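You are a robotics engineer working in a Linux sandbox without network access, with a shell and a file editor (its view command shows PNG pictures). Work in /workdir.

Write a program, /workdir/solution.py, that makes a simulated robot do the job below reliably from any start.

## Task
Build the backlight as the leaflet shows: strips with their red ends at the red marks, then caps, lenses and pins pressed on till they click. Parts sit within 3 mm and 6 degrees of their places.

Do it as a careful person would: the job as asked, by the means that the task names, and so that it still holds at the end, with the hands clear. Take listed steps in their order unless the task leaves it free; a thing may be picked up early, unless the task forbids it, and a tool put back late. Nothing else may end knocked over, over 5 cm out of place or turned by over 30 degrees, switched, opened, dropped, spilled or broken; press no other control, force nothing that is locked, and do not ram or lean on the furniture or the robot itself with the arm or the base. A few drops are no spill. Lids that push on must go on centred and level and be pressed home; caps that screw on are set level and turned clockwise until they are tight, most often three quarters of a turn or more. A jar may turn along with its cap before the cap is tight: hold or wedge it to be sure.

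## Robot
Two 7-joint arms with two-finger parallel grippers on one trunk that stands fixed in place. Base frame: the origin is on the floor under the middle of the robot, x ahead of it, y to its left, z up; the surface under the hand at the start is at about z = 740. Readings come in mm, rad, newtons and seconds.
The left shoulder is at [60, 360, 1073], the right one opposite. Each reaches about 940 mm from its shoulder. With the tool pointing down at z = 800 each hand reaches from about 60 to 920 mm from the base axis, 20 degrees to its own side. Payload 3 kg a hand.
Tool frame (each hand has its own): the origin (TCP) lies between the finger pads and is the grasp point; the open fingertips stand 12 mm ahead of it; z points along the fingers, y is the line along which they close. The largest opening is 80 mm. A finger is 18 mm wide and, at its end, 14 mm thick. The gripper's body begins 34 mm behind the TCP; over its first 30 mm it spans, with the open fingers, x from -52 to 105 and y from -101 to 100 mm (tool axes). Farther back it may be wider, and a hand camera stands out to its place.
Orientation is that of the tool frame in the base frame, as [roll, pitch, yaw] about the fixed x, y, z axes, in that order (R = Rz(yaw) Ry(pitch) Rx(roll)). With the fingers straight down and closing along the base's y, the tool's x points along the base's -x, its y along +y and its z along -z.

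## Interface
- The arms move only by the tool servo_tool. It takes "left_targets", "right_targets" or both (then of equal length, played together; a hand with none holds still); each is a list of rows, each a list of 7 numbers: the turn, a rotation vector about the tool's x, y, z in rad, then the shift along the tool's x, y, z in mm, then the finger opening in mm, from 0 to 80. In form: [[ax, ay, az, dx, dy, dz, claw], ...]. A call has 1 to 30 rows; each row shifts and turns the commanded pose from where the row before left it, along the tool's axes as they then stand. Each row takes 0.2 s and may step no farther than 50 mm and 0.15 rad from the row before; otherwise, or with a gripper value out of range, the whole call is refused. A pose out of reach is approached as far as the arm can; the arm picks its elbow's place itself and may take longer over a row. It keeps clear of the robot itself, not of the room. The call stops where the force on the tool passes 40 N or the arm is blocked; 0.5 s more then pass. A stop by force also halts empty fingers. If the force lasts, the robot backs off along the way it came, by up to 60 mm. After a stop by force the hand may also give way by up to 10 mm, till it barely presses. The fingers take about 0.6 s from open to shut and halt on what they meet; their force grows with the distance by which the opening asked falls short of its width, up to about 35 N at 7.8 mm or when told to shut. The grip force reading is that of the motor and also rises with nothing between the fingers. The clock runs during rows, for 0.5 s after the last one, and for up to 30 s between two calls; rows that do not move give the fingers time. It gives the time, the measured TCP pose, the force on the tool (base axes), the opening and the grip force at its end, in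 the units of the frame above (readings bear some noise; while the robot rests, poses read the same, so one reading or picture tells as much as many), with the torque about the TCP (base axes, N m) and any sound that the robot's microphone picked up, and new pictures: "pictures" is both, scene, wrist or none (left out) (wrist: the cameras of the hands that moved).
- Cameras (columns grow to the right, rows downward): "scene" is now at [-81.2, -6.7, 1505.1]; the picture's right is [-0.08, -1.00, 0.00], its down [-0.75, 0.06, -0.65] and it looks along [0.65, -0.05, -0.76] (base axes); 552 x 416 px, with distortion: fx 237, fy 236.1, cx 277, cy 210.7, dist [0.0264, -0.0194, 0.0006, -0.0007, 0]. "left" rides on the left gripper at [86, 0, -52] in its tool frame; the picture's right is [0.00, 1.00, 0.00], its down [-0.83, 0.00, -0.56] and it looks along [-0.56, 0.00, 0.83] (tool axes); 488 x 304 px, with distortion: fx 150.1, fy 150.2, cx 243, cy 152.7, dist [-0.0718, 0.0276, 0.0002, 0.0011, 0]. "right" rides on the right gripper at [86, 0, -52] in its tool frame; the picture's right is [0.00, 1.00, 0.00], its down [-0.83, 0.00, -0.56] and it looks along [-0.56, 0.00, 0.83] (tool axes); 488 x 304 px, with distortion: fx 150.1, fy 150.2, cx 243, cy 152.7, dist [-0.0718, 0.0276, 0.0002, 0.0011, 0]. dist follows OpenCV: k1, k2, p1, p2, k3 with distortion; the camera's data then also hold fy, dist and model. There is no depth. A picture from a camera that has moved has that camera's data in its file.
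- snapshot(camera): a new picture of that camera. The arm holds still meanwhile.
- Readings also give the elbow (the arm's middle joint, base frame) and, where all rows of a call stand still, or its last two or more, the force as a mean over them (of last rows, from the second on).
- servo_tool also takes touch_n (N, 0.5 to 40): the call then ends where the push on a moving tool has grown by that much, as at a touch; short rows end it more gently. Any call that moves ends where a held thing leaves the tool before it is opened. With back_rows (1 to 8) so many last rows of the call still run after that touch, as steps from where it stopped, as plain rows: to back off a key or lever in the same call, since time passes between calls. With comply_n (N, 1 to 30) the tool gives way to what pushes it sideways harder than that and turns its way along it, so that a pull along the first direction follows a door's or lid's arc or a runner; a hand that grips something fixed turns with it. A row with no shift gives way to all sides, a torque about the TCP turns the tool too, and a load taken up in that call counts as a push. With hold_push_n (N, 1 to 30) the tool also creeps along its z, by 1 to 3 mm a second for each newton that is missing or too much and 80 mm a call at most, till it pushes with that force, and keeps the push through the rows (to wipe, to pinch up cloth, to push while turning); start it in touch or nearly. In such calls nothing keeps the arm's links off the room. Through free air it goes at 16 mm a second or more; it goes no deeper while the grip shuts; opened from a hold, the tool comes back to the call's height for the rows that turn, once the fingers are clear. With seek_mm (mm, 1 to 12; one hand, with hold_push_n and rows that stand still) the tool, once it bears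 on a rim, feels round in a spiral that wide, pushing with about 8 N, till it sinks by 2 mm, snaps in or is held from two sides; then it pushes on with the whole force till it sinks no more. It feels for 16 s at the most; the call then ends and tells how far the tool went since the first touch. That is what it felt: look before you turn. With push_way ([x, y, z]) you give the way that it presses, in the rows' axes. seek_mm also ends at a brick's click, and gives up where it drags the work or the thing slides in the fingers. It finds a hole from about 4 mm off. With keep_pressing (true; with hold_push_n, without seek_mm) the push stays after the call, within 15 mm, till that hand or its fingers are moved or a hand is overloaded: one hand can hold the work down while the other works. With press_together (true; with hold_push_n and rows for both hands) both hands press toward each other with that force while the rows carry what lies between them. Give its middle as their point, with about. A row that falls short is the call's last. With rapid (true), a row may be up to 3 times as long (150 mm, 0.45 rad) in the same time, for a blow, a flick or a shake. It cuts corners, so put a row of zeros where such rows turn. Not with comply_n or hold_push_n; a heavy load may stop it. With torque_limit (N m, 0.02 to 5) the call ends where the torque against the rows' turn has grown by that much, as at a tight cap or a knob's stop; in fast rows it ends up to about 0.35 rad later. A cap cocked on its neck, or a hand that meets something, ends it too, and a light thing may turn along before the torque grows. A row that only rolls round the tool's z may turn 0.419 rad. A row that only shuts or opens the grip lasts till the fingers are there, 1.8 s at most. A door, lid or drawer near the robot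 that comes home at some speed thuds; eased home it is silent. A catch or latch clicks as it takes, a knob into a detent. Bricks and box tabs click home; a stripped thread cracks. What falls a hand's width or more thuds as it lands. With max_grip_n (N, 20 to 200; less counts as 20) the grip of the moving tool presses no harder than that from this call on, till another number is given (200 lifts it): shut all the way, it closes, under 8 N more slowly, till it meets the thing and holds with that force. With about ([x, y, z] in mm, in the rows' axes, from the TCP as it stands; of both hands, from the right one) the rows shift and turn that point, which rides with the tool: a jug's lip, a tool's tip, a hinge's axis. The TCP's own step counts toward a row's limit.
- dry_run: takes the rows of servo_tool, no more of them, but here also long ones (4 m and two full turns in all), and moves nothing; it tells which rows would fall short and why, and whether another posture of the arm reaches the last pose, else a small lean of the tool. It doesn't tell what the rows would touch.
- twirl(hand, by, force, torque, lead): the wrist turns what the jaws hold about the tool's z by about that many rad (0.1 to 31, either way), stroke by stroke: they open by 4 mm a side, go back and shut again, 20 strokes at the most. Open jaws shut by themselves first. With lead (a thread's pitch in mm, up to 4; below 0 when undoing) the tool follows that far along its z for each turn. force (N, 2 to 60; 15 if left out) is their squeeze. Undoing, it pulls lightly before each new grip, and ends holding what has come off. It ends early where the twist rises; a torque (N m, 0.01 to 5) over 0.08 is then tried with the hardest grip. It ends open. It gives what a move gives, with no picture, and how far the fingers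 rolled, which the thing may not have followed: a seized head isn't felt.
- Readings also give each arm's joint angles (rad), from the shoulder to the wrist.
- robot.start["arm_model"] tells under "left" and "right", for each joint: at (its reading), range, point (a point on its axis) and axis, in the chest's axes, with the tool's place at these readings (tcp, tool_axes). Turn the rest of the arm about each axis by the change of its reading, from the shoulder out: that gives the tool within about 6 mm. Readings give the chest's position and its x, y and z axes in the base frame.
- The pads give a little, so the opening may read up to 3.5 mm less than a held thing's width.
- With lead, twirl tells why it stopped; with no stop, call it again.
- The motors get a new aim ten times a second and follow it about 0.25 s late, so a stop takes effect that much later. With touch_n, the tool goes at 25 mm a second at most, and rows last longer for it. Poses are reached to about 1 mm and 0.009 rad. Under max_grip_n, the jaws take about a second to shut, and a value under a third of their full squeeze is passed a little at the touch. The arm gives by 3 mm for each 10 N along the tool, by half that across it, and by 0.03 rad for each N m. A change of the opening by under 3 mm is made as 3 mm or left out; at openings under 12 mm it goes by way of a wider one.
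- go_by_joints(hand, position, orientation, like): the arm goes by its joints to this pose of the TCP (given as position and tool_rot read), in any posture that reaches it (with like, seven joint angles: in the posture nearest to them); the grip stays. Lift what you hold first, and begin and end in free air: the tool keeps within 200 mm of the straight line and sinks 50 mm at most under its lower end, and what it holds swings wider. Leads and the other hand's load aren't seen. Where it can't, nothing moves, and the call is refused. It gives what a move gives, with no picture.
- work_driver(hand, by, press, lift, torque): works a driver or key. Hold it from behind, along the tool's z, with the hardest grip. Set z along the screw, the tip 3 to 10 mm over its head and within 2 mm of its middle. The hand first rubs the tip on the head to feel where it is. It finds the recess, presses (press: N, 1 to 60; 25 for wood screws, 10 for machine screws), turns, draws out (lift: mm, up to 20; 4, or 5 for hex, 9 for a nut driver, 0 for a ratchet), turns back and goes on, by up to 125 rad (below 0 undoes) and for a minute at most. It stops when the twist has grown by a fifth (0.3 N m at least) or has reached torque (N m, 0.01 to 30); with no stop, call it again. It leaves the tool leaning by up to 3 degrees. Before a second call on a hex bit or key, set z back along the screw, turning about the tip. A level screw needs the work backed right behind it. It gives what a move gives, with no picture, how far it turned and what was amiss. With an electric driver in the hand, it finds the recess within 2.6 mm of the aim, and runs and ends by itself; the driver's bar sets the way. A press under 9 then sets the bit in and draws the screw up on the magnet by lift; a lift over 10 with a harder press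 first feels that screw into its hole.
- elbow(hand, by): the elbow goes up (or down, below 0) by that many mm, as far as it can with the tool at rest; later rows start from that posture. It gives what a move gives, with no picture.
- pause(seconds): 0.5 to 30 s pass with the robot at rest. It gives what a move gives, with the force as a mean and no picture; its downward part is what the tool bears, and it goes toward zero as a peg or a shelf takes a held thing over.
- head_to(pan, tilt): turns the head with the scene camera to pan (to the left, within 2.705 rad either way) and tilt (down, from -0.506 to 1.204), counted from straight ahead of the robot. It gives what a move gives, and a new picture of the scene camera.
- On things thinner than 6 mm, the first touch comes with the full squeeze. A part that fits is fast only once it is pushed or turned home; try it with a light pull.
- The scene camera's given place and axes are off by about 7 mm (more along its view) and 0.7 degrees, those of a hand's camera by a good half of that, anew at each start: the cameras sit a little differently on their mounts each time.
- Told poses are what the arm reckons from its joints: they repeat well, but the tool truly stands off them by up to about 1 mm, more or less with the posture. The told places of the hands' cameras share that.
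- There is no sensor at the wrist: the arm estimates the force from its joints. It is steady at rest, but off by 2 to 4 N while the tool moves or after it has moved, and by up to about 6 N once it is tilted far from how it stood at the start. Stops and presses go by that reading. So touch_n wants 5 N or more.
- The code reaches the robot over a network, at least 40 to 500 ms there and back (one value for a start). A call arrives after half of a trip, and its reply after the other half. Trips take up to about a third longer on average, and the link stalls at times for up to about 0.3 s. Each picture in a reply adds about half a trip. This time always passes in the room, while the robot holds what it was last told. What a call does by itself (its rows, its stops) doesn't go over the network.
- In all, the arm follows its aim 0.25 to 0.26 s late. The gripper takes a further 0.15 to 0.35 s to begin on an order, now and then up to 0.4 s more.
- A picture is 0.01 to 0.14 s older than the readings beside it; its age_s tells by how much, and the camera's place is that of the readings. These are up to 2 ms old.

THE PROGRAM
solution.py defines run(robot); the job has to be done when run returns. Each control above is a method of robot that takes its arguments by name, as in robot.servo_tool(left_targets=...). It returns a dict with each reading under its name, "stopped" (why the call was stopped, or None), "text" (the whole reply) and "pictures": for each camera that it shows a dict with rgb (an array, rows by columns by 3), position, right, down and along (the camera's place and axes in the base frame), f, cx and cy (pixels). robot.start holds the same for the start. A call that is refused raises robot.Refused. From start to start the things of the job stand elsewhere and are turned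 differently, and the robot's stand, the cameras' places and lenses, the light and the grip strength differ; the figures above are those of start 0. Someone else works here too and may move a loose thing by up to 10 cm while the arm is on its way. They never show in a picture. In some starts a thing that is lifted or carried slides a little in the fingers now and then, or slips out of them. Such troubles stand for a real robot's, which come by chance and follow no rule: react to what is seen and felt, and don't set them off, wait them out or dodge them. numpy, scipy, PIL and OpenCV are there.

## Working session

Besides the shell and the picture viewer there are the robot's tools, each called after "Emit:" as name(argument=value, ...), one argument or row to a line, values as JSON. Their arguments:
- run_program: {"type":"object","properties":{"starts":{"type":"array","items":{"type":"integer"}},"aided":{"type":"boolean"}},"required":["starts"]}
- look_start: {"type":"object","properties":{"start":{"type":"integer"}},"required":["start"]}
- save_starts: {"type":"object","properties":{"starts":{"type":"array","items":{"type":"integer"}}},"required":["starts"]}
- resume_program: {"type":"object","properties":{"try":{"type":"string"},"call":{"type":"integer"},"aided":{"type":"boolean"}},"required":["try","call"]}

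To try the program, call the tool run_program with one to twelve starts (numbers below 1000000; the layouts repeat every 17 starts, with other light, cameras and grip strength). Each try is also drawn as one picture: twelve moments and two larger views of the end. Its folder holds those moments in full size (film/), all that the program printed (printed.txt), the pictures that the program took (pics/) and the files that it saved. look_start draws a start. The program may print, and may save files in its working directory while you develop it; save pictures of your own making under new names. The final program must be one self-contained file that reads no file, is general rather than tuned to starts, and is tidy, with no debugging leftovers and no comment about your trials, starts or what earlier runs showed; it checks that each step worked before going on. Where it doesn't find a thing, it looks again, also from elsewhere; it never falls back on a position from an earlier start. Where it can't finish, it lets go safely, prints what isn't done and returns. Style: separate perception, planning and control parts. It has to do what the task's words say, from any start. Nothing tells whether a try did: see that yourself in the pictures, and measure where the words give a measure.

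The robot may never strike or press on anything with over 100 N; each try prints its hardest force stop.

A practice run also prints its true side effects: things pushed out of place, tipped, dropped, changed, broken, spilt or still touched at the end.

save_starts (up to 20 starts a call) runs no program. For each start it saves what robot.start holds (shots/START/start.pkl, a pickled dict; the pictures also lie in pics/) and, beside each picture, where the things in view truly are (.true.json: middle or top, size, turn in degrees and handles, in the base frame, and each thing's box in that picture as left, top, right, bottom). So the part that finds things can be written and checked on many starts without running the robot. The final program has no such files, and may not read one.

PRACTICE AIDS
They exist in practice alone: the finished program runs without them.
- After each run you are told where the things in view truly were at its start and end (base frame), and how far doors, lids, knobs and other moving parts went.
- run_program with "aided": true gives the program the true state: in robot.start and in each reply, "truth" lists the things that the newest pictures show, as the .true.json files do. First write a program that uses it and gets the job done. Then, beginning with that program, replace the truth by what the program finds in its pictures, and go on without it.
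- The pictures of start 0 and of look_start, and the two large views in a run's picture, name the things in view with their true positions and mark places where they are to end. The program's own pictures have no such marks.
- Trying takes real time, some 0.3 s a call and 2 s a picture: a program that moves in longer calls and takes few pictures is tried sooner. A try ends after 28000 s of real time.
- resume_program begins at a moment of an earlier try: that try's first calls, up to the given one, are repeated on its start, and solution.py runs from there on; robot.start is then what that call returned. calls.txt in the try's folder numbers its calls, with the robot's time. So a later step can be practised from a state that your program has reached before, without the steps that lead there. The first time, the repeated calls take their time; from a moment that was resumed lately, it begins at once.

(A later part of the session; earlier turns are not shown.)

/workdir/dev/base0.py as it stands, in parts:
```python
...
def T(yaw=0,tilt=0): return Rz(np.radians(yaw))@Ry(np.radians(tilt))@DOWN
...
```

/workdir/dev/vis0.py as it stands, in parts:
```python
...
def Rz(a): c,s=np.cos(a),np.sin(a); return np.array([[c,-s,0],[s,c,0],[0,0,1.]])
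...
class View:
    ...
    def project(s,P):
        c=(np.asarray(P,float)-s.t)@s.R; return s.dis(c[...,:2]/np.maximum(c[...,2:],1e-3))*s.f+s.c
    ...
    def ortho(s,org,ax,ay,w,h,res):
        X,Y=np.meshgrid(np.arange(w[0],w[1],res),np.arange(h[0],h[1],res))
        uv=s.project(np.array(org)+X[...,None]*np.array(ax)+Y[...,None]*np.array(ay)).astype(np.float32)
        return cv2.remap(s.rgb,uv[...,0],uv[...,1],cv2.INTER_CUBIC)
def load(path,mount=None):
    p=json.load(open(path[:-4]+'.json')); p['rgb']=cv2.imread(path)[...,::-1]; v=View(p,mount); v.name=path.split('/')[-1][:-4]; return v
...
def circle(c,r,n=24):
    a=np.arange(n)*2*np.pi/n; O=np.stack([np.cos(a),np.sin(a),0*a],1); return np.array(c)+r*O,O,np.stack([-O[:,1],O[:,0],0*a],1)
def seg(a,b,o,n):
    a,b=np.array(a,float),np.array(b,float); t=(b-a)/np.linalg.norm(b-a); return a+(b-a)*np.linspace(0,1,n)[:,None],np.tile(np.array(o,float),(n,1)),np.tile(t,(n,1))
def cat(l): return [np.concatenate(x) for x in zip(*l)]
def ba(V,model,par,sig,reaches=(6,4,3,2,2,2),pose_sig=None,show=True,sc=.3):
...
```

View /workdir/v/a.png

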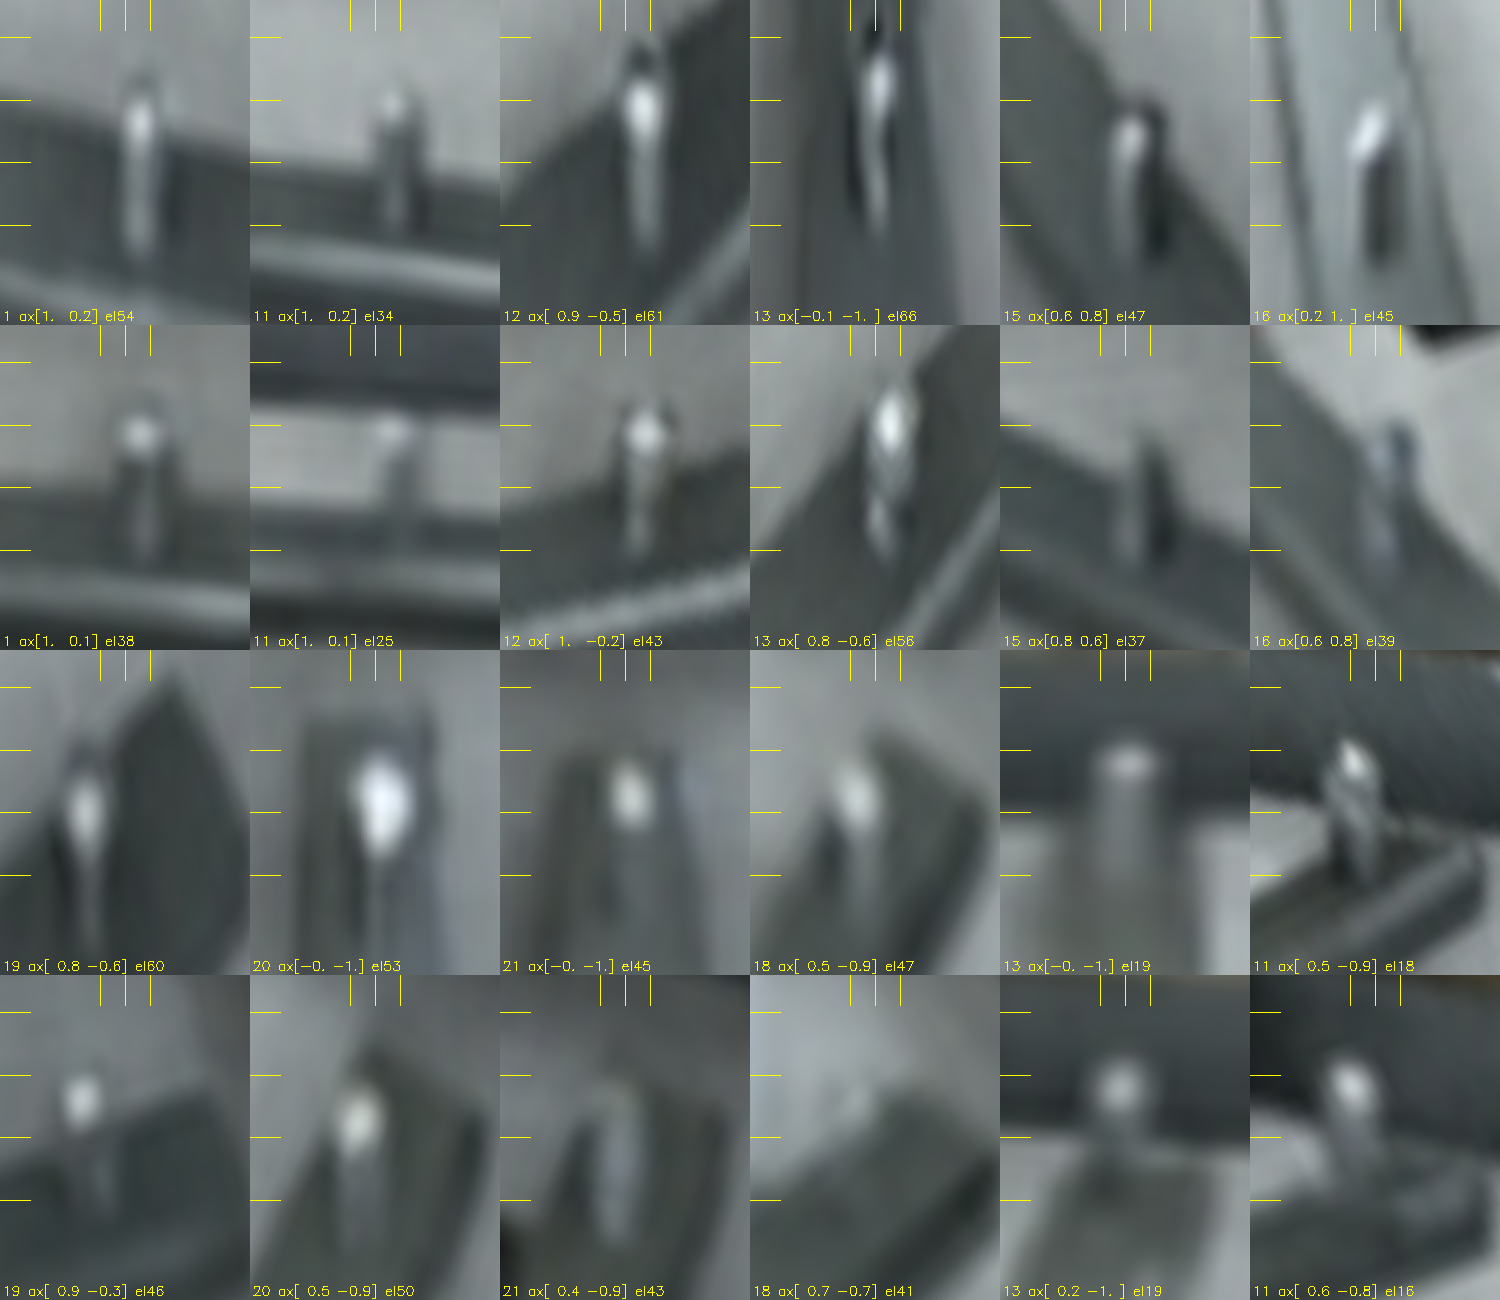

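View /workdir/v/b.png

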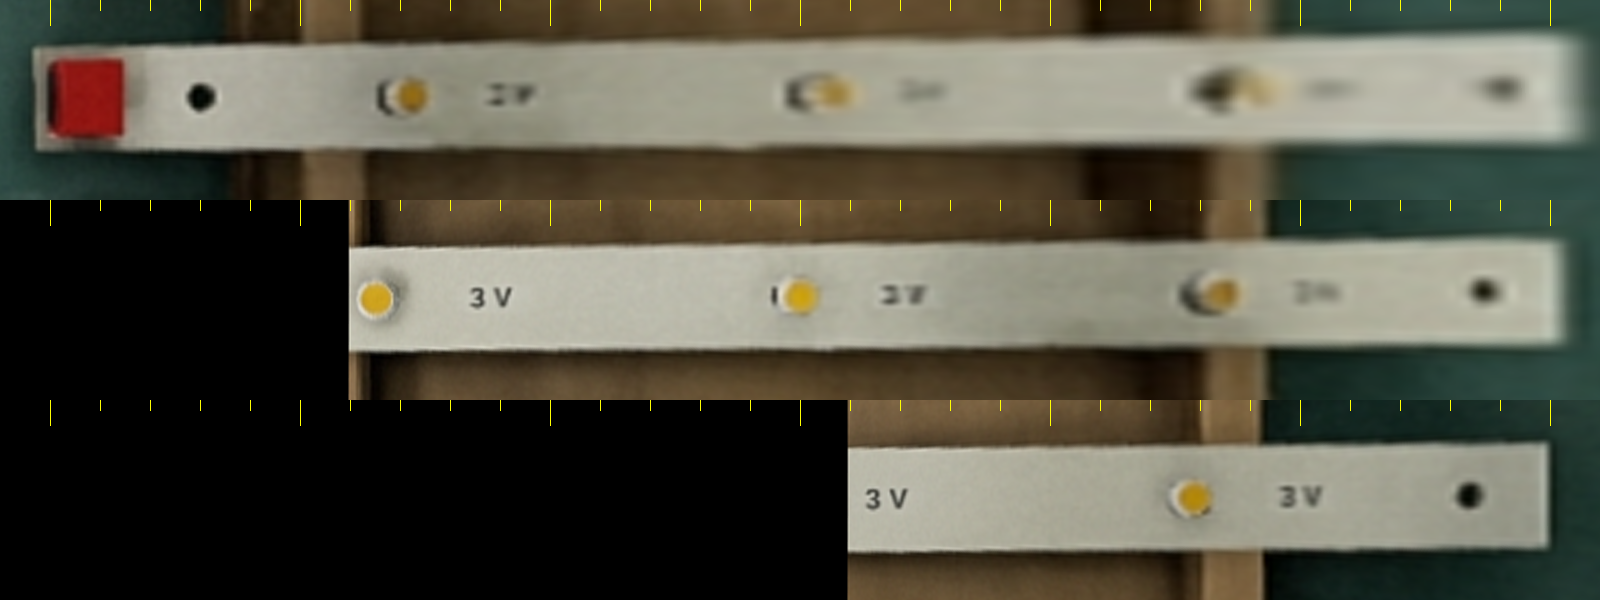

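```bash
cd /workdir; cat > dev/m6.py <<'EOF'
import sys; sys.path.insert(0,'dev')
from vis0 import *
P='runs/005_start3/pics/'
L=pickle.load(open(glob.glob('runs/006*/log.pkl')[0],'rb'))
V=[View(r['pictures']['right']) for r in L if 'right' in r['pictures']][:3]
for v in V: v.name='6'
V+=[load(P+f'{n:03d}_right.png') for n in (27,28,30,31,32,34)]
def model(p,v):
    out=[]
    for k in range(3):
        Q=Rz(np.radians(p[f'a{k}'])); C=np.array([p[f'x{k}'],p[f'y{k}'],p['z']]); cam=Q.T@(v.t-C)
        w=lambda g:(g[0]@Q.T+C,g[1]@Q.T,g[2]@Q.T)
        def near(g,r=130): 
            return g
        e=cat([seg([-125,s*p['w'],0],[145,s*p['w'],0],[0,s,0],20) for s in (-1,1)])
        ends=cat([seg([p['e0'],-7,0],[p['e0'],7,0],[-1,0,0],5),seg([p['e1'],-7,0],[p['e1'],7,0],[1,0,0],5)])
        h=cat([circle([p['h0'],0,0],p['hr'],12),circle([p['h1'],0,0],p['hr'],12)])
        d=cat([circle([x,0,p['dz']],p['dr'],12) for x in (p['d0'],p['d1'],p['d2'])])
        r=cat([seg([p['r1'],-5,p['rz']],[p['r1'],5,p['rz']],[1,0,0],4),seg([p['r0'],-5,p['rz']],[p['r0'],5,p['rz']],[-1,0,0],4)]+[seg([-145,s*p['rw'],p['rz']],[-137,s*p['rw'],p['rz']],[0,s,0],4) for s in (-1,1)])
        out+=[(w(e),'gray',1,6,'b1'),(w(ends),'gray',1,6,'b1'),(w(h),'gray',-1,15,'b1n'),(w(d),'yellow',1,10,'b2'),(w(r),'red',1,10,'b2')]
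    return out
par=dict(z=760,w=10,e0=-150,e1=150,h0=-118,h1=135,hr=2.5,dz=3,dr=3,d0=-80,d1=0,d2=80,r0=-148,r1=-134,rz=7,rw=7,b1=0,b1n=0,b2=0)
for k in range(3): par.update({f'x{k}':673,f'y{k}':-122-50*k,f'a{k}':0})
sig=dict(d1=.01,b1=.3,b2=.3,b1n=.3)
m,p=ba(V,model,par,sig,pose_sig=.5,reaches=(8,6,4,2,2))
EOF
time python3 dev/m6.py | cut -c1-900 | head -3
cat > dev/m7.py <<'EOF'
import sys; sys.path.insert(0,'dev')
from vis0 import *
P='runs/005_start3/pics/'
m=np.array([-0.39,-1.07,0.28,2.37,-0.12,-3.68])
def grid(im,x0,y0,res):
    im=im.clip(0,255).astype(np.uint8).copy()
    for x in range(-30,31,5):
        cv2.line(im,(int((x-x0)/res),0),(int((x-x0)/res),14 if x else 30),(255,255,0)); cv2.line(im,(0,int((x-y0)/res)),(14 if x else 30,int((x-y0)/res)),(255,255,0))
    return im
ims=[]
v=load(P+'017_left.png',m); ims.append(grid(v.ortho([691,461,748],[1,0,0],[0,-1,0],(-20,20),(-20,20),.08),-20,-20,.08))
v=load(P+'022_left.png',m); ims.append(grid(v.ortho([522,376,748],[1,0,0],[0,-1,0],(-20,20),(-20,20),.08),-20,-20,.08))
v=load(P+'023_left.png',m); ims.append(grid(v.ortho([522,376,744],[0,-1,0],[0,0,-1],(-20,20),(-20,20),.08),-20,-20,.08))
v=load('runs/004_start0/pics/007_left.png'); a=np.radians(-65); ims.append(grid(v.ortho([470,288,746.5],[np.cos(a),np.sin(a),0],[np.sin(a),-np.cos(a),0],(-20,20),(-20,20),.08),-20,-20,.08))
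v=load(P+'021_left.png',m); a=np.radians(0); ims.append(grid(v.ortho([471,325,746.5],[np.cos(a),np.sin(a),0],[np.sin(a),-np.cos(a),0],(-20,20),(-20,20),.08),-20,-20,.08))
v=load('runs/004_start0/pics/007_left.png'); ims.append(grid(v.ortho([609,245,760],[0,-1,0],[0,0,-1],(-20,20),(-20,20),.08),-20,-20,.08))
cv2.imwrite('v/a.png',np.vstack([np.hstack(ims[:3]),np.hstack(ims[3:])])[...,::-1])
EOF
python3 dev/m7.py
```

```text
mount [-0.15  0.03  0.65 -0.54  0.97  6.08] [0.03 0.08 0.13 0.35 0.99 1.63]
{'z': (759.41, 1.87), 'w': (9.99, 0.04), 'e0': (-149.98, 0.27), 'e1': (149.61, 0.29), 'h0': (-117.87, 0.22), 'h1': (134.61, 0.26), 'hr': (2.2, 0.06), 'dz': (2.96, 0.04), 'dr': (2.47, 0.03), 'd0': (-79.86, 0.15), 'd1': (0.0, 0.01), 'd2': (79.87, 0.15), 'r0': (-147.85, 0.27), 'r1': (-136.1, 0.25), 'rz': (6.63, 0.07), 'rw': (6.84, 0.04), 'b1': (0.08, 0.03), 'b1n': (0.24, 0.05), 'b2': (0.2, 0.03), 'x0': (673.32, 0.34), 'y0': (-121.69, 0.33), 'a0': (0.1, 0.09), 'x1': (673.44, 0.33), 'y1': (-171.57, 0.32), 'a1': (0.1, 0.09), 'x2': (673.59, 0.34), 'y2': (-221.4, 0.33), 'a2': (0.1, 0.09)}
6 [0.37 0.19 0.23] [(40, 0.1), (10, 0.24), (13, 0.14), (35, 0.24), (16, 0.22), (40, 0.08), (10, 0.14), (24, 0.15), (36, 0.28), (16, 0.08), (40, 0.11), (10, 0.27), (24, 0.14), (28, 0.21), (16, 0.19)]
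real	0m31.580s
user	0m36.678s
sys	0m0.076s
```

View /workdir/v/a.png

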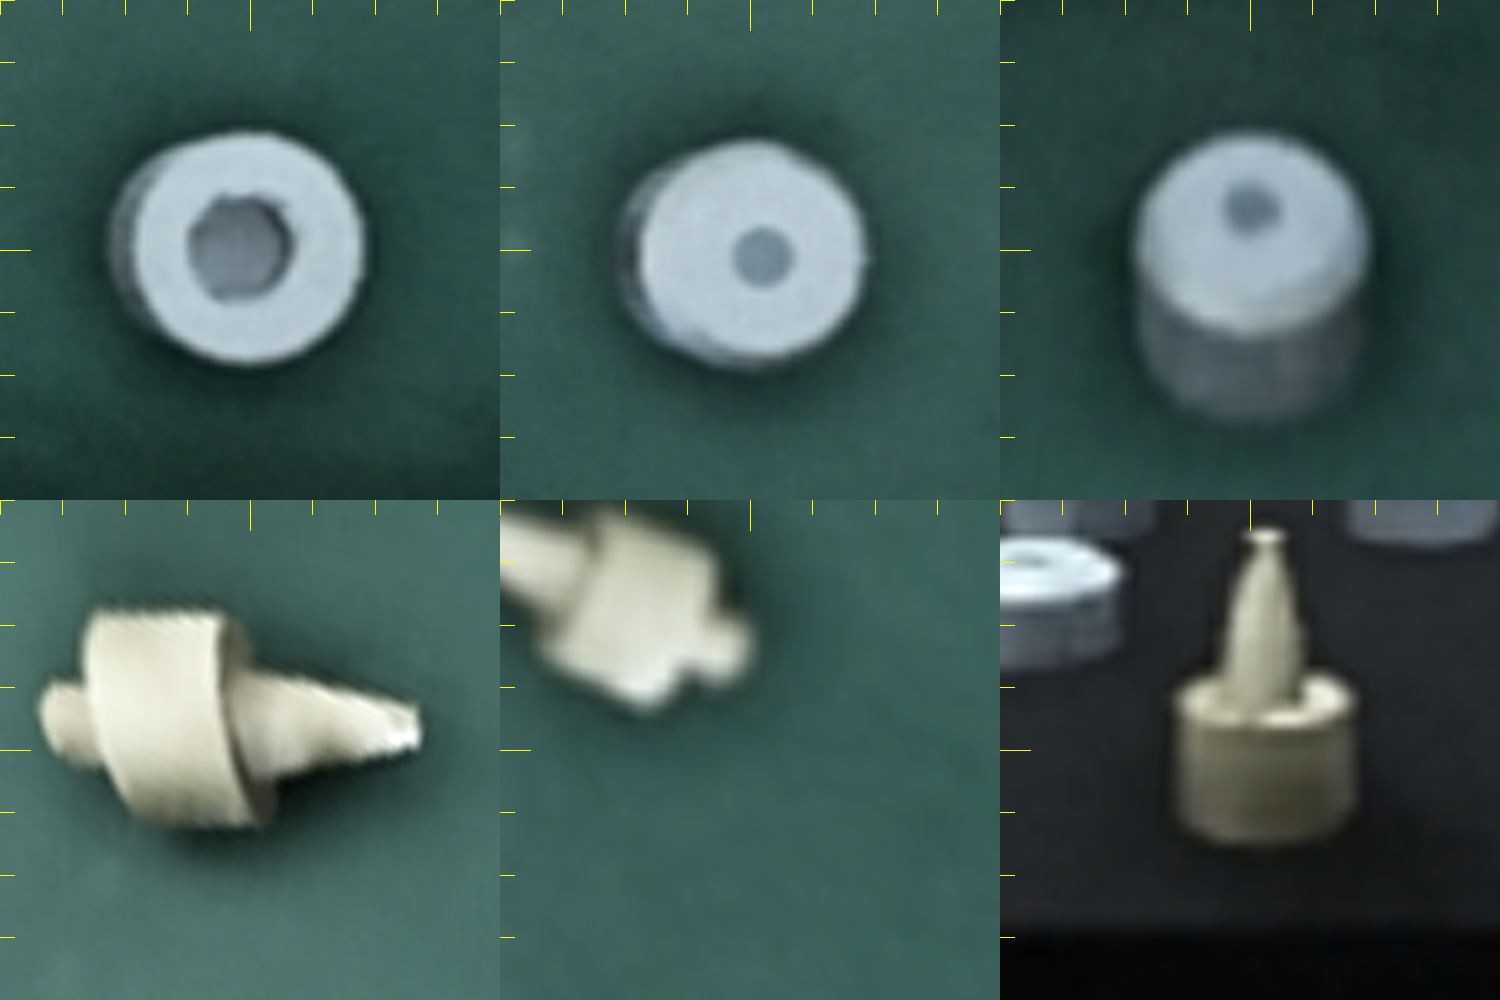

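```bash
cd /workdir; cat > dev/c1.py <<'EOF'
import sys; sys.path.insert(0,'dev')
from vis0 import *
for s in range(17):
  things={}
  for c in ('scene','left','right'):
    for t in json.load(open(f'shots/{s}/pics/000_{c}.true.json'))['things']: things[(t['name'],tuple(t['centre']))]=t
  for c in ('left','right'):
    v=load(f'shots/{s}/pics/000_{c}.png'); im=v.rgb
    def patch(p,r):
        u=v.project(np.array(p,float)).round().astype(int)
        if not(r<u[0]<488-r and r<u[1]<195): return None
        return im[u[1]-r:u[1]+r+1,u[0]-r:u[0]+r+1].reshape(-1,3)
    o={}
    o['table']=np.median(im[5:100,190:300].reshape(-1,3),0)
    o['body']=np.median(im[298:303,200:290].reshape(-1,3),0)
    for (n,p),t in things.items():
        if 'chassis' in n:
            q=patch(p,14)
            if q is not None: o['floor']=np.median(q[q.sum(1)>np.percentile(q.sum(1),70)],0)
        else:
            q=patch(p,5)
            if q is None: continue
            k=q[:,2]-q[:,1] if 'cap' in n else q[:,0]
            o.setdefault(n.split()[1],np.median(q[np.argsort(k)[-6:]],0))
    print(s,c[0],' '.join(f"{k}{a.astype(int).tolist()}".replace(' ','') for k,a in o.items()))
EOF
python3 dev/c1.py
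```

```text
0 l table[85,126,118] body[161,175,180] floor[223,229,232] strip[233,232,214] cap[16,37,89] lens[234,254,255]
0 r table[75,113,104] body[165,179,186] floor[225,228,226] strip[228,226,205] cap[60,75,121] lens[204,219,220]
1 l table[81,126,121] body[116,131,141] floor[215,228,235] strip[204,211,201] cap[16,40,83] lens[198,220,229]
1 r table[65,97,91] body[165,171,180] floor[205,205,206] strip[212,206,190] cap[45,86,153] lens[207,223,225]
2 l table[72,103,94] body[152,159,164] floor[193,193,190] strip[207,201,180] lens[220,233,230]
2 r table[69,99,92] body[137,143,149] floor[197,194,194] strip[213,204,190] cap[33,68,123] lens[187,199,201]
3 l table[71,106,100] body[145,157,164] floor[177,184,187] strip[192,194,182] cap[32,67,125] lens[168,188,192]
3 r table[65,97,88] body[97,105,105] floor[194,194,192] strip[205,202,185] cap[34,66,141] lens[209,222,225]
4 l table[82,114,101] body[166,170,173] floor[203,201,195] strip[225,219,200] cap[31,56,88] lens[211,221,220] pin[247,240,212]
4 r table[144,152,153] body[193,193,198]
5 l table[74,110,105] body[145,150,150] floor[199,205,208] strip[218,220,204] cap[31,59,113] lens[195,217,222]
5 r table[55,93,93] body[139,163,181] floor[175,196,207] strip[194,210,204] cap[30,66,113] lens[171,203,219]
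6 l table[65,96,90] body[149,156,166] floor[192,195,198] strip[205,202,190] cap[48,77,133] lens[174,190,192]
6 r table[70,107,103] body[156,167,177] floor[200,208,213] strip[224,221,209] cap[32,46,86] lens[175,194,201]
7 l table[81,117,105] body[163,167,167] floor[217,215,211] strip[214,209,190] cap[78,79,115] lens[203,216,217]
7 r table[69,107,100] body[97,118,125] floor[220,227,229] strip[218,220,200] cap[28,59,121] lens[201,222,224]
8 l table[74,108,100] body[138,145,150] floor[189,192,191] strip[213,211,193] cap[25,51,101] lens[206,221,223]
8 r table[107,90,70] body[145,142,142] floor[206,194,185] strip[227,203,168] cap[24,54,115] lens[197,198,193]
9 l table[81,117,107] body[141,150,153] floor[218,218,217] cap[14,31,73] lens[208,222,223]
9 r table[120,109,97] body[176,193,202] floor[220,232,236] strip[227,234,222] cap[45,79,133] lens[219,244,250]
10 l table[76,110,104] body[158,166,176] floor[192,195,197] strip[211,204,189] cap[44,75,126] lens[200,216,220] pin[184,187,168]
10 r table[64,90,81] body[169,174,179] floor[191,189,184] strip[199,192,176] cap[24,53,112] lens[203,209,208]
11 l table[74,110,99] body[138,151,152] floor[197,205,204] strip[202,206,190] lens[179,197,198]
11 r table[62,96,87] body[155,168,172] floor[192,198,197] strip[203,201,183] cap[22,51,82] lens[184,203,203]
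12 l table[83,116,104] body[173,179,177] floor[216,215,211] strip[237,231,211] cap[47,62,104] lens[235,248,249]
12 r table[68,106,96] body[156,167,167] floor[193,201,199] strip[202,205,184] cap[51,64,109] lens[199,218,219]
13 l table[65,109,106] body[134,159,174] floor[180,206,218] strip[193,212,207] cap[30,69,133] lens[187,224,237]
13 r table[82,123,112] body[197,203,207] floor[231,232,226] strip[247,243,222] cap[41,78,110] lens[232,253,250]
14 l table[70,114,106] body[88,109,110] floor[183,207,208] strip[211,230,216] lens[159,186,191] pin[215,236,221]
14 r table[58,88,82] body[156,161,169] floor[185,185,185] strip[205,200,184] cap[34,68,147] lens[190,198,204]
15 l table[72,107,97] body[152,163,165] floor[190,196,193] strip[189,192,173] lens[186,201,204]
15 r table[76,113,102] body[165,175,175] floor[214,217,214] strip[227,224,202] cap[48,60,114] lens[196,210,213]
16 l table[84,119,108] body[149,158,160] floor[215,216,214] cap[35,63,106] lens[205,219,222] pin[244,241,220]
16 r table[80,111,99] body[186,183,185] floor[229,217,208] strip[235,219,196] cap[30,58,99] lens[187,196,191]
```

```bash
cd /workdir; cat > src/a_geometry.py <<'EOF'
"""Builds the backlight: three strips, six caps, nine lenses and two pins.

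The file has five parts: geometry and the parts' drawings, perception,
planning, control, and the job itself.  Lengths are in mm, angles in rad.
"""
import itertools
from dataclasses import dataclass, field, replace

import cv2
import numpy as np
from scipy.ndimage import gaussian_filter1d
from scipy.spatial.transform import Rotation

# =============================================================================
# Geometry
# =============================================================================

UP = np.array([0.0, 0.0, 1.0])
DEG = np.pi / 180


def vec(*values):
    return np.array(values, float)


def unit(vector):
    return vector / (np.linalg.norm(vector, axis=-1, keepdims=True) + 1e-12)


def wrap(angle):
    return (angle + np.pi) % (2 * np.pi) - np.pi


def heading(yaw):
    return vec(np.cos(yaw), np.sin(yaw), 0)


def bearing(vector):
    return float(np.arctan2(vector[1], vector[0]))


def apart(a, b):
    """Distance between two points as seen from above."""
    return float(np.hypot(a[0] - b[0], a[1] - b[1]))


def rotation(*vector):
    return cv2.Rodrigues(vec(*vector))[0]


class Frame:
    """A rigid placement; calling it maps local points to the outer frame."""

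    def __init__(self, origin=(0, 0, 0), axes=np.eye(3)):
        self.origin = np.array(origin, float)
        self.axes = np.array(axes, float)

    @classmethod
    def level(cls, origin, yaw):
        return cls(origin, rotation(0, 0, yaw))

    @classmethod
    def nudge(cls, values):
        """Three shifts followed by a rotation vector."""
        return cls(values[:3], rotation(*values[3:6]))

    def __call__(self, points):
        return np.asarray(points, float) @ self.axes.T + self.origin

    def __matmul__(self, other):
        return Frame(self(other.origin), self.axes @ other.axes)

    def inverse(self):
        return Frame(-self.axes.T @ self.origin, self.axes.T)

    @property
    def yaw(self):
        return bearing(self.axes[:, 0])

    @property
    def axis(self):
        return self.axes[:, 2]


@dataclass(frozen=True)
class Pose:
    """A tool pose with a level closing line.

    yaw is the way the hand camera faces and is not wrapped, so that it also
    tells how far the wrist is wound.  With lean above 0 the fingers point
    ahead and the camera rises.
    """
    position: np.ndarray
    yaw: float
    lean: float = 0.0

    @property
    def frame(self):
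        axes = rotation(0, 0, self.yaw) @ rotation(0, np.pi - self.lean, 0)
        return Frame(self.position, axes)

    @classmethod
    def placing(cls, tool_point, target, yaw, lean=0.0):
        """The pose that brings a point of the tool to the target."""
        return cls(target - cls(np.zeros(3), yaw, lean).frame(tool_point), yaw, lean)

    def moved(self, shift):
        return replace(self, position=self.position + shift)

    def raised(self, height):
        return self.moved(height * UP)

    def toward(self, other, share):
        return Pose(self.position + share * (other.position - self.position),
                    self.yaw + share * (other.yaw - self.yaw),
                    self.lean + share * (other.lean - self.lean))


# The chassis: origin under its middle, x away from the red marks.
CHASSIS_HALF = (172.0, 104.0)
WALL_HEIGHT = 21.0
WALL_THICKNESS = 3.0
FLOOR_HEIGHT = 3.0
RIB_ROWS = (-60.0, 0.0, 60.0)
RIB_HALF_WIDTH = 6.5
RIB_HEIGHT = 8.0
STUD_HEIGHT = 20.0
MARK_SPAN = (-166.0, -152.0)
MARK_HALF_WIDTH = 11.0
SOCKETS = ((-40.0, 30.0), (40.0, -30.0))
SOCKET_RADIUS = 7.5
SOCKET_BORE = 2.65
SOCKET_HEIGHT = 9.0

# A strip: origin in the middle of its upper face, x away from the red end.
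STRIP_HALF = (150.0, 10.0)
STRIP_THICKNESS = 2.0
STRIP_HOLES = (-118.0, 135.0)
HOLE_RADIUS = 2.3
DIODES = (-80.0, 0.0, 80.0)
DIODE_RADIUS = 2.5
DIODE_HEIGHT = 3.0
PLUG_SPAN = (-148.0, -136.0)
PLUG_HALF_WIDTH = 7.0
PLUG_HEIGHT = 6.7

# The gripper, in the tool frame.
CAMERA = vec(86, 0, -52)
FINGER_TIP = 12.0
FINGER_HALF_WIDTH = 9.0
FINGER_THICKNESS = 14.0


def finger_boxes(opening):
    """Lower and upper corners of the boxes that hold both fingers."""
    gap = opening / 2
    one = [((-FINGER_HALF_WIDTH, gap, -7), (FINGER_HALF_WIDTH, gap + FINGER_THICKNESS, FINGER_TIP)),
           ((-10, gap + 3, -16), (10, gap + 20, -4)),
           ((-11, gap + 5, -40), (11, gap + 27, -14))]
    other = [((a[0], -b[1], a[2]), (b[0], -a[1], b[2])) for a, b in one]
    return np.array(one + other, float)


PALM_BOX = np.array([(-32, -102, -100), (32, 102, -35)], float)
EOF
cat > src/b1_view.py <<'EOF'


# =============================================================================
# Perception: pictures and outline fitting
# =============================================================================

# Colour mixes in which the inside of an outline is brighter than its outside.
BRIGHT = vec(1, 1, 1) / 3
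DARK = -BRIGHT
PALE = vec(1, 0, 0)
RED = vec(1, -0.5, -0.5)
BLUE = vec(-0.5, -0.5, 1)
YELLOW = vec(0.5, 0.5, -1)
NOT_GREEN = vec(2, -1.8, 0)


@dataclass
class Optics:
    """What has been learnt about one camera: its mount error and colour cast."""
    mount: Frame = field(default_factory=Frame)
    gain: np.ndarray = field(default_factory=lambda: np.ones(3))
    doubt: float = 5.0


class View:
    """One picture of a hand camera, with the tool's pose at that moment."""

    def __init__(self, picture, optics, tool, opening):
        self.rgb = np.asarray(picture["rgb"], np.float32)
        self.optics, self.tool, self.opening = optics, tool, opening
        left, _, right = np.linalg.svd(
            np.array([picture["right"], picture["down"], picture["along"]], float).T)
        self.told = Frame(picture["position"], left @ right)
        self.focal = vec(picture["f"], picture.get("fy", picture["f"]))
        self.centre = vec(picture["cx"], picture["cy"])
        self.distortion = np.asarray(picture.get("dist", np.zeros(5)), float)

    @property
    def camera(self):
        return self.told @ self.optics.mount

    def project(self, points):
        local = self.camera.inverse()(points)
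        depth = np.maximum(local[..., 2], 1.0)
        x, y = local[..., 0] / depth, local[..., 1] / depth
        k1, k2, p1, p2, k3 = self.distortion
        r2 = x * x + y * y
        bulge = 1 + r2 * (k1 + r2 * (k2 + r2 * k3))
        bent = np.stack([x * bulge + 2 * p1 * x * y + p2 * (r2 + 2 * x * x),
                         y * bulge + p1 * (r2 + 2 * y * y) + 2 * p2 * x * y], -1)
        return np.clip(bent * self.focal + self.centre, -1e4, 1e4)

    def sees(self, points, border=3):
        """Which points lie in the picture and are not behind the gripper."""
        pixels = self.project(points)
        size = vec(*self.rgb.shape[1::-1])
        seen = ((pixels > border) & (pixels < size - 1 - border)).all(-1)
        to_tool = self.tool.inverse()
        eye = to_tool(self.camera.origin)
        step = 1 / (to_tool(np.asarray(points, float)[seen]) - eye + 1e-9)
        free = np.ones(len(step), bool)
        for low, high in [*finger_boxes(self.opening), PALM_BOX]:
            a = (low - self.optics.doubt - eye) * step
            b = (high + self.optics.doubt - eye) * step
            enter, leave = np.minimum(a, b).max(-1), np.maximum(a, b).min(-1)
            free &= (enter > leave) | (enter > 1) | (leave < 0)
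        seen[seen] = free
        return seen

    def colours_at(self, pixels):
        pixels = pixels.astype(np.float32)
        return self.optics.gain.astype(np.float32) * cv2.remap(
            self.rgb, pixels[..., 0], pixels[..., 1], cv2.INTER_LINEAR,
            borderMode=cv2.BORDER_REPLICATE)

    def colours(self, points):
        """The colours of those points that can be seen."""
        points = np.asarray(points, float).reshape(-1, 3)
        points = points[self.sees(points)]
        return self.colours_at(self.project(points)[None])[0] if len(points) else np.zeros((0, 3))

    def find_edges(self, points, outline, axes, reach):
        """Searches across an outline for the steepest fall in its colour mix.

        Returns which points are visible, at which an edge was found, the
        outward normals in the picture and the edge's offsets along them.
        """
        pixels = self.project(points)
        along = unit(self.project(points + 0.1 * outline.tangents @ axes.T) - pixels)
        normals = np.stack([-along[:, 1], along[:, 0]], -1)
        steps = np.arange(-reach - 2, reach + 2.01, 0.25)
        colours = self.colours_at(pixels[:, None] + steps[:, None] * normals[:, None])
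        profiles = np.einsum("nsc,nc->ns", colours, outline.mixes)
        fall = -4 * gaussian_filter1d(profiles, 2.2, axis=1, order=1)
        fall = np.where(outline.two_way[:, None], abs(fall), fall)
        inner = fall[:, 8:-8]
        peaks = (inner >= fall[:, 7:-9]) & (inner >= fall[:, 9:-7])
        favour = 1 - 0.4 * (steps[8:-8] / reach) ** 2
        best = np.where(peaks, inner * favour, -1).argmax(1)
        index = np.arange(len(points))
        before, peak, after = (fall[index, best + k] for k in (7, 8, 9))
        offsets = steps[best + 8] + 0.125 * (before - after) / np.minimum(before - 2 * peak + after, -1e-6)
        visible = self.sees(points)
        return visible, visible & peaks[index, best] & (peak > 4.0), normals, offsets


@dataclass
class Outline:
    """Points on a thing's edges, running anticlockwise round the brighter side."""
    points: np.ndarray
    tangents: np.ndarray
    mixes: np.ndarray
    two_way: np.ndarray

    @classmethod
    def of(cls, points, tangents, mix, two_way=False):
        count = len(points)
        return cls(points, unit(tangents), np.tile(mix, (count, 1)), np.full(count, two_way))

    @classmethod
    def join(cls, outlines):
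        return cls(*(np.concatenate(column) for column in zip(*(vars(o).values() for o in outlines))))

    @classmethod
    def line(cls, start, end, mix, spacing=3.0, trim=0.0):
        start, end = vec(*start), vec(*end)
        length = np.linalg.norm(end - start)
        shares = np.linspace(trim, length - trim, max(2, round((length - 2 * trim) / spacing) + 1)) / length
        return cls.of(start + shares[:, None] * (end - start), np.tile(end - start, (len(shares), 1)), mix)

    @classmethod
    def rectangle(cls, xs, ys, z, mix, spacing=3.0, trim=2.0):
        corners = [(xs[0], ys[0], z), (xs[1], ys[0], z), (xs[1], ys[1], z), (xs[0], ys[1], z)]
        return cls.join([cls.line(a, b, mix, spacing, trim)
                         for a, b in zip(corners, corners[1:] + corners[:1])])

    @classmethod
    def circle(cls, centre, radius, mix, count=16):
        spokes = ring(1.0, 0.0, count)
        return cls.of(vec(*centre) + radius * spokes, np.cross(UP, spokes), mix)

    @classmethod
    def silhouette(cls, pieces, eye, mix, spacing=1.5, two_way=False):
        """The outer contour of a union of convex point sets, as seen from eye."""
        ahead = unit(np.concatenate(pieces).mean(0) - eye)
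        right = unit(np.cross(ahead, vec(0.36, 0.48, 0.8) if abs(ahead[2]) < 0.4 else vec(1, 0, 0)))
        basis = np.stack([right, np.cross(right, ahead)], -1)

        def flat(points):
            return (100 * (points - eye) @ basis / ((points - eye) @ ahead)[:, None]).astype(np.float32)

        hulls = [piece[cv2.convexHull(flat(piece), returnPoints=False)[:, 0]] for piece in pieces]
        outlines = []
        for hull in hulls:
            loop = np.vstack([hull, hull[:1]])
            run = np.concatenate([[0], np.linalg.norm(np.diff(flat(loop), axis=0), axis=1).cumsum()])
            at = np.arange(0.01, run[-1], spacing)
            side = np.searchsorted(run, at) - 1
            sides = loop[side + 1] - loop[side]
            points = loop[side] + sides * ((at - run[side]) / (run[side + 1] - run[side]))[:, None]
            keep = np.ones(len(points), bool)
            for other in hulls:
                if other is not hull:
                    polygon = flat(other)
                    keep &= [cv2.pointPolygonTest(polygon, p.tolist(), True) < -0.7 for p in flat(points)]
            outlines.append(cls.of(points[keep], sides[keep], mix, two_way))
        return cls.join(outlines)

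    def where(self, keep):
        return Outline(*(column[keep] for column in vars(self).values()))


def ring(radius, height, count=32):
    angles = np.arange(count) * 2 * np.pi / count
    return np.stack([radius * np.cos(angles), radius * np.sin(angles), np.full(count, float(height))], -1)


@dataclass
class Fit:
    values: np.ndarray
    support: float
    count: int


def fit_outline(views, outline_from, place, spread, reaches, start=None):
    """Moves a model until its outline lies on the edges in all the views.

    outline_from(eye) gives the outline for an eye in the model's frame, and
    place(values, view) the model's frame.  spread is how far each value is
    expected to lie from zero, reaches the search widths in pixels.  The
    result's support is the share of the visible outline that lies on an edge.
    """
    spread = np.asarray(spread, float)
    values = np.zeros(len(spread)) if start is None else np.array(start, float)
    hits = shown = 0
    for reach in reaches:
        slopes, misses, mixes, shown = [], [], [], 0
        for view in views:
            frame = place(values, view)
            outline = outline_from(frame.inverse()(view.camera.origin))
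            if not len(outline.points):
                continue
            visible, found, normals, offsets = view.find_edges(frame(outline.points), outline, frame.axes, reach)
            points = outline.points[found]
            base = view.project(frame(points))
            moved = [view.project(place(values + 0.01 * step, view)(points)) for step in np.diag(spread)]
            slopes.append(100 * np.einsum("knc,nc->nk", np.array(moved) - base, normals[found]))
            misses.append(offsets[found])
            mixes.append(outline.mixes[found])
            shown += visible.sum()
        if sum(map(len, misses)) < 6:
            return Fit(values, 0.0, 0)
        misses = np.concatenate(misses)
        # Blur makes bright things look a little larger; allow for it in each colour mix.
        groups = np.unique(np.concatenate(mixes), axis=0, return_inverse=True)[1].ravel()
        slopes = np.hstack([np.concatenate(slopes), 0.25 * np.eye(groups.max() + 1)[groups]])
        pull = np.zeros(slopes.shape[1])
        pull[:len(spread)] = values / spread
        step = np.zeros(slopes.shape[1])
        for scale in np.geomspace(reach, max(0.35, reach / 6), 5):
            weights = 1 / (1 + ((misses - slopes @ step) / scale) ** 2) / 0.5 ** 2
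            weighted = slopes.T * weights
            step = np.linalg.solve(weighted @ slopes + np.eye(len(step)), weighted @ misses - pull)
        values = values + step[:len(spread)] * spread
        hits = int((abs(misses - slopes @ step) < 0.7).sum())
    return Fit(values, hits / max(shown, 1), hits)


class Plan:
    """A view redrawn as seen from straight above, at one height."""

    def __init__(self, view, centre, half, height, grain):
        self.grain = grain
        self.corner = vec(centre[0] - half, centre[1] - half, height)
        steps = np.arange(0, 2 * half, grain)
        self.points = self.corner + np.stack([*np.meshgrid(steps, steps), np.zeros((len(steps),) * 2)], -1)
        self.seen = view.sees(self.points)
        self.rgb = view.colours_at(view.project(self.points))

    def blobs(self, mask, least=0.0):
        """Connected regions of a mask with at least that many square mm."""
        count, labels, stats, _ = cv2.connectedComponentsWithStats((mask & self.seen).astype(np.uint8))
        whole = cv2.erode(self.seen.astype(np.uint8), np.ones((3, 3), np.uint8), borderValue=0) > 0
        for label in range(1, count):
            left, top, width, height, area = stats[label]
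            if area * self.grain ** 2 >= least:
                window = np.s_[top:top + height, left:left + width]
                inside = labels[window] == label
                yield Blob(self.points[window][inside], self.rgb[window][inside],
                           area * self.grain ** 2, whole[window][inside].all())


@dataclass
class Blob:
    points: np.ndarray
    colours: np.ndarray
    area: float
    whole: bool

    @property
    def centre(self):
        return self.points.mean(0)

    def box(self):
        """Centre, yaw of the longer side and both half sizes of the enclosing rectangle."""
        (x, y), (length, width), angle = cv2.minAreaRect(self.points[:, :2].astype(np.float32))
        if length < width:
            length, width, angle = width, length, angle + 90
        return vec(x, y, self.points[0, 2]), angle * DEG, vec(length, width) / 2
EOF
cat > src/b2_chassis.py <<'EOF'


# =============================================================================
# Perception: the chassis and the strips
# =============================================================================

def rim_outline(_eye):
    (x, y) = CHASSIS_HALF
    return Outline.rectangle((-x, x), (-y, y), WALL_HEIGHT, NOT_GREEN, spacing=10, trim=8)


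def over_the_wall(outline, eye):
    """Leaves out what the chassis' own walls hide."""
    shares = (WALL_HEIGHT - outline.points[:, 2:]) / (eye[2] - outline.points[:, 2:])
    crossing = outline.points + shares * (eye - outline.points)
    return outline.where((abs(crossing[:, :2]) < vec(*CHASSIS_HALF) - WALL_THICKNESS - 2).all(1))


def socket_outline(eye, x=0.0, y=0.0):
    body = np.vstack([ring(SOCKET_RADIUS, FLOOR_HEIGHT), ring(SOCKET_RADIUS, SOCKET_HEIGHT)]) + vec(x, y, 0)
    return Outline.join([Outline.silhouette([body], eye, DARK, spacing=2),
                         Outline.circle((x, y, SOCKET_HEIGHT), SOCKET_BORE, DARK, 12)])


def chassis_outline(eye, bare_rows=RIB_ROWS):
    """The red marks, the sockets and the far edges of the ribs that are still bare."""
    pieces = [socket_outline(eye, x, y) for x, y in SOCKETS]
    for y in RIB_ROWS:
        mark = Outline.rectangle(MARK_SPAN, (y - MARK_HALF_WIDTH, y + MARK_HALF_WIDTH), FLOOR_HEIGHT, RED)
        lid = RIB_HEIGHT if y in bare_rows else RIB_HEIGHT + STRIP_THICKNESS + PLUG_HEIGHT
        hidden_from = -STRIP_HALF[0] - 1 - max(0.0, eye[0] + STRIP_HALF[0]) * (lid - FLOOR_HEIGHT) / (eye[2] - lid)
        pieces.append(mark.where(mark.points[:, 0] < hidden_from))
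    for y in bare_rows:
        for side in (-1, 1):
            edge = y + side * RIB_HALF_WIDTH
            if side * (edge - eye[1]) > 0:
                pieces.append(Outline.line((side * 110, edge, RIB_HEIGHT), (-side * 110, edge, RIB_HEIGHT),
                                           DARK, spacing=12))
    return over_the_wall(Outline.join(pieces), eye)


def slid(frame):
    """Placement for fit_outline: a frame that slides, rises and turns about its z."""
    return lambda values, _view=None: frame @ Frame.level(values[:3], values[3])


def is_neutral(rgb):
    red, green, blue = np.moveaxis(rgb, -1, 0)
    return (red > 0.82 * green) & (red < 1.13 * green) & (blue > 0.75 * green) & (green > 55)


def find_chassis(views, table):
    """Searches the whole table for the chassis; returns its frame, or None."""
    grain, half = 4.0, 480.0
    plans = [Plan(view, (620, 0), half, table + WALL_HEIGHT, grain) for view in views]
    votes = sum(plan.seen * np.where(is_neutral(plan.rgb), 1.0, -1.0) for plan in plans)
    votes = (votes / np.maximum(sum(plan.seen.astype(int) for plan in plans), 1)).astype(np.float32)
    steps = np.arange(-56, 57) * grain
    grid = np.stack([*np.meshgrid(steps, steps), np.zeros((len(steps),) * 2)], -1)
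    best = (-np.inf, None)
    for yaw in np.arange(0, 180, 2) * DEG:
        beyond = (abs(grid @ rotation(0, 0, yaw))[..., :2] - CHASSIS_HALF).max(-1)
        inside, around = beyond < -2, (beyond > 4) & (beyond < 18)
        scores = cv2.filter2D(votes, -1, (inside / inside.sum() - around / around.sum()).astype(np.float32),
                              borderType=cv2.BORDER_CONSTANT)
        row, column = np.unravel_index(scores.argmax(), scores.shape)
        if scores[row, column] > best[0]:
            best = (scores[row, column], Frame.level((*plans[0].points[row, column, :2], table), yaw))
    if best[0] < 1.0:
        return None
    place = slid(best[1])
    frame = place(fit_outline(views, rim_outline, place, (10, 10, 0.01, 0.05), (6, 4, 3)).values)
    marks = np.array([(x, y + dy, FLOOR_HEIGHT) for y in RIB_ROWS for dy in (-6, 0, 6)
                      for x in np.arange(MARK_SPAN[0] - 4, MARK_SPAN[1] + 9, 2)])
    ends = [frame, frame @ Frame.level((0, 0, 0), np.pi)]
    redness = [sum((view.colours(end(marks)) @ RED > 30).sum() for view in views) for end in ends]
    return ends[int(np.argmax(redness))] if max(redness) > 2 * min(redness) + 5 else None


def calibrate(views, chassis):
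    """Learns a camera's mount error and colour cast from its views of the bare chassis.

    Returns the chassis' frame as that arm sees it, or None if the views don't agree.
    """
    optics = views[0].optics

    def place(values, view):
        return (view.camera @ Frame.nudge(values[4:]).inverse() @ view.told.inverse()
                @ slid(chassis)(values))

    spread = (8, 8, 1.0, 0.03, 5, 5, 5, 0.01, 0.01, 0.01)
    rough = fit_outline(views, rim_outline, place, spread, (14, 10, 6, 4, 3))
    fine = fit_outline(views, chassis_outline, place, spread, (4, 3, 2, 2, 2), rough.values)
    if fine.support < 0.6:
        return None
    optics.mount, optics.doubt = Frame.nudge(fine.values[4:]), 1.0
    chassis = slid(chassis)(fine.values)
    floor = chassis([(x, y, FLOOR_HEIGHT) for x in range(-120, 121, 10) for y in (-36, -24, 24, 36)])
    white = np.concatenate([view.colours(floor) for view in views])
    white = white[(white.max(1) < 250) & (white.min(1) > 120)]
    if len(white):
        optics.gain = optics.gain / np.median(white / white.mean(1, keepdims=True), axis=0)
    return chassis
EOF
cat > dev/lib.py <<'EOF'
import glob,pickle,json,sys,time
_src=''.join(open(f).read() for f in sorted(glob.glob('/workdir/src/*.py')))
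open('/tmp/_all.py','w').write(_src)
sys.path.insert(0,'/tmp')
from _all import *
np.set_printoptions(precision=2, suppress=True, linewidth=170)
def mkview(r,h,optics): return View(r['pictures'][h],optics,Frame(r[h+'_position'],Rotation.from_euler('xyz',r[h+'_tool_rot']).as_matrix()),r[h+'_opening'])
def truth(s):
    things={}
    for c in ('scene','left','right'):
        for t in json.load(open(f'/workdir/shots/{s}/pics/000_{c}.true.json'))['things']: things[(t['name'],tuple(t['centre']))]=t
    return list(things.values())
def draw(view,items,k=3,crop=None):
    im=cv2.resize(view.rgb.clip(0,255).astype(np.uint8),None,fx=k,fy=k,interpolation=cv2.INTER_CUBIC)
    for j,(frame,of) in enumerate(items):
        o=of(frame.inverse()(view.camera.origin)); P=frame(o.points)
        if not len(P): continue
        vis,found,n,off=view.find_edges(P,o,frame.axes,2); px=view.project(P)
        for p,a,b,d in zip(px,vis,found,off):
            if a: cv2.circle(im,tuple(((p+.5)*k*16).astype(int).tolist()),16,(0,255,0) if b and abs(d)<.7 else (255,0,255),-1,cv2.LINE_AA,4)
    if crop is not None:
        c=view.project(crop[0]); r=crop[1]
        im=cv2.getRectSubPix(im,(int(2*r*k),int(2*r*k)),tuple(((c+.5)*k).tolist()))
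    return im
def sheet(ims,cols,path='/workdir/v/a.png'):
    H=max(i.shape[0] for i in ims);W=max(i.shape[1] for i in ims)
    ims=[cv2.copyMakeBorder(i,0,H-i.shape[0],0,W-i.shape[1],0) for i in ims]
    while len(ims)%cols: ims.append(ims[0]*0)
    cv2.imwrite(path,np.vstack([np.hstack(ims[i:i+cols]) for i in range(0,len(ims),cols)])[...,::-1])
EOF
cat > dev/t1.py <<'EOF'
from lib import *
for s in range(17):
    r=pickle.load(open(f'shots/{s}/start.pkl','rb')); V=[mkview(r,h,Optics()) for h in ('left','right')]
    t=time.time(); c=find_chassis(V,740); tr=[t for t in truth(s) if 'chassis' in t['name']][0]
    print(s,None if c is None else (c.origin[:2]-tr['centre'][:2],round(wrap(c.yaw-tr['yaw']*DEG)/DEG,1)),round(time.time()-t,1))
L=pickle.load(open(glob.glob('runs/006*/log.pkl')[0],'rb'))
o=Optics(); V=[mkview(r,'left',o) for r in L if 'left' in r['pictures']]
for ids in ((1,10,11,12,13,14,15,16,17,18,19,20,21),(17,10,11,13,16),(18,1,14,15,11),(18,19,20,21,11)):
    o.mount=Frame();o.gain=np.ones(3);o.doubt=5
    t=time.time(); c=calibrate([V[i] for i in ids],Frame.level((610,85,740),-87*DEG))
    print(c.origin,c.yaw/DEG,o.mount.origin,Rotation.from_matrix(o.mount.axes).as_rotvec()*100,o.gain,time.time()-t)
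both=lambda e: Outline.join([chassis_outline(e),rim_outline(e)])
ims=[draw(V[i],[(c,both)],1.6) for i in (13,18)]
v=V[13]; P=Plan(v,v.camera.origin,250,745,1.1); im=(P.rgb*(.4+.6*P.seen[...,None])).clip(0,255).astype(np.uint8)
sheet(ims+[im],2)
EOF
PYTHONPATH=dev python3 dev/t1.py
```

```text
Traceback (most recent call last):
  File "/workdir/dev/t1.py", line 1, in <module>
    from lib import *
  File "/workdir/dev/lib.py", line 5, in <module>
    from _all import *
  File "/tmp/_all.py", line 9, in <module>
    import cv2
ModuleNotFoundError: No module named 'cv2'
```

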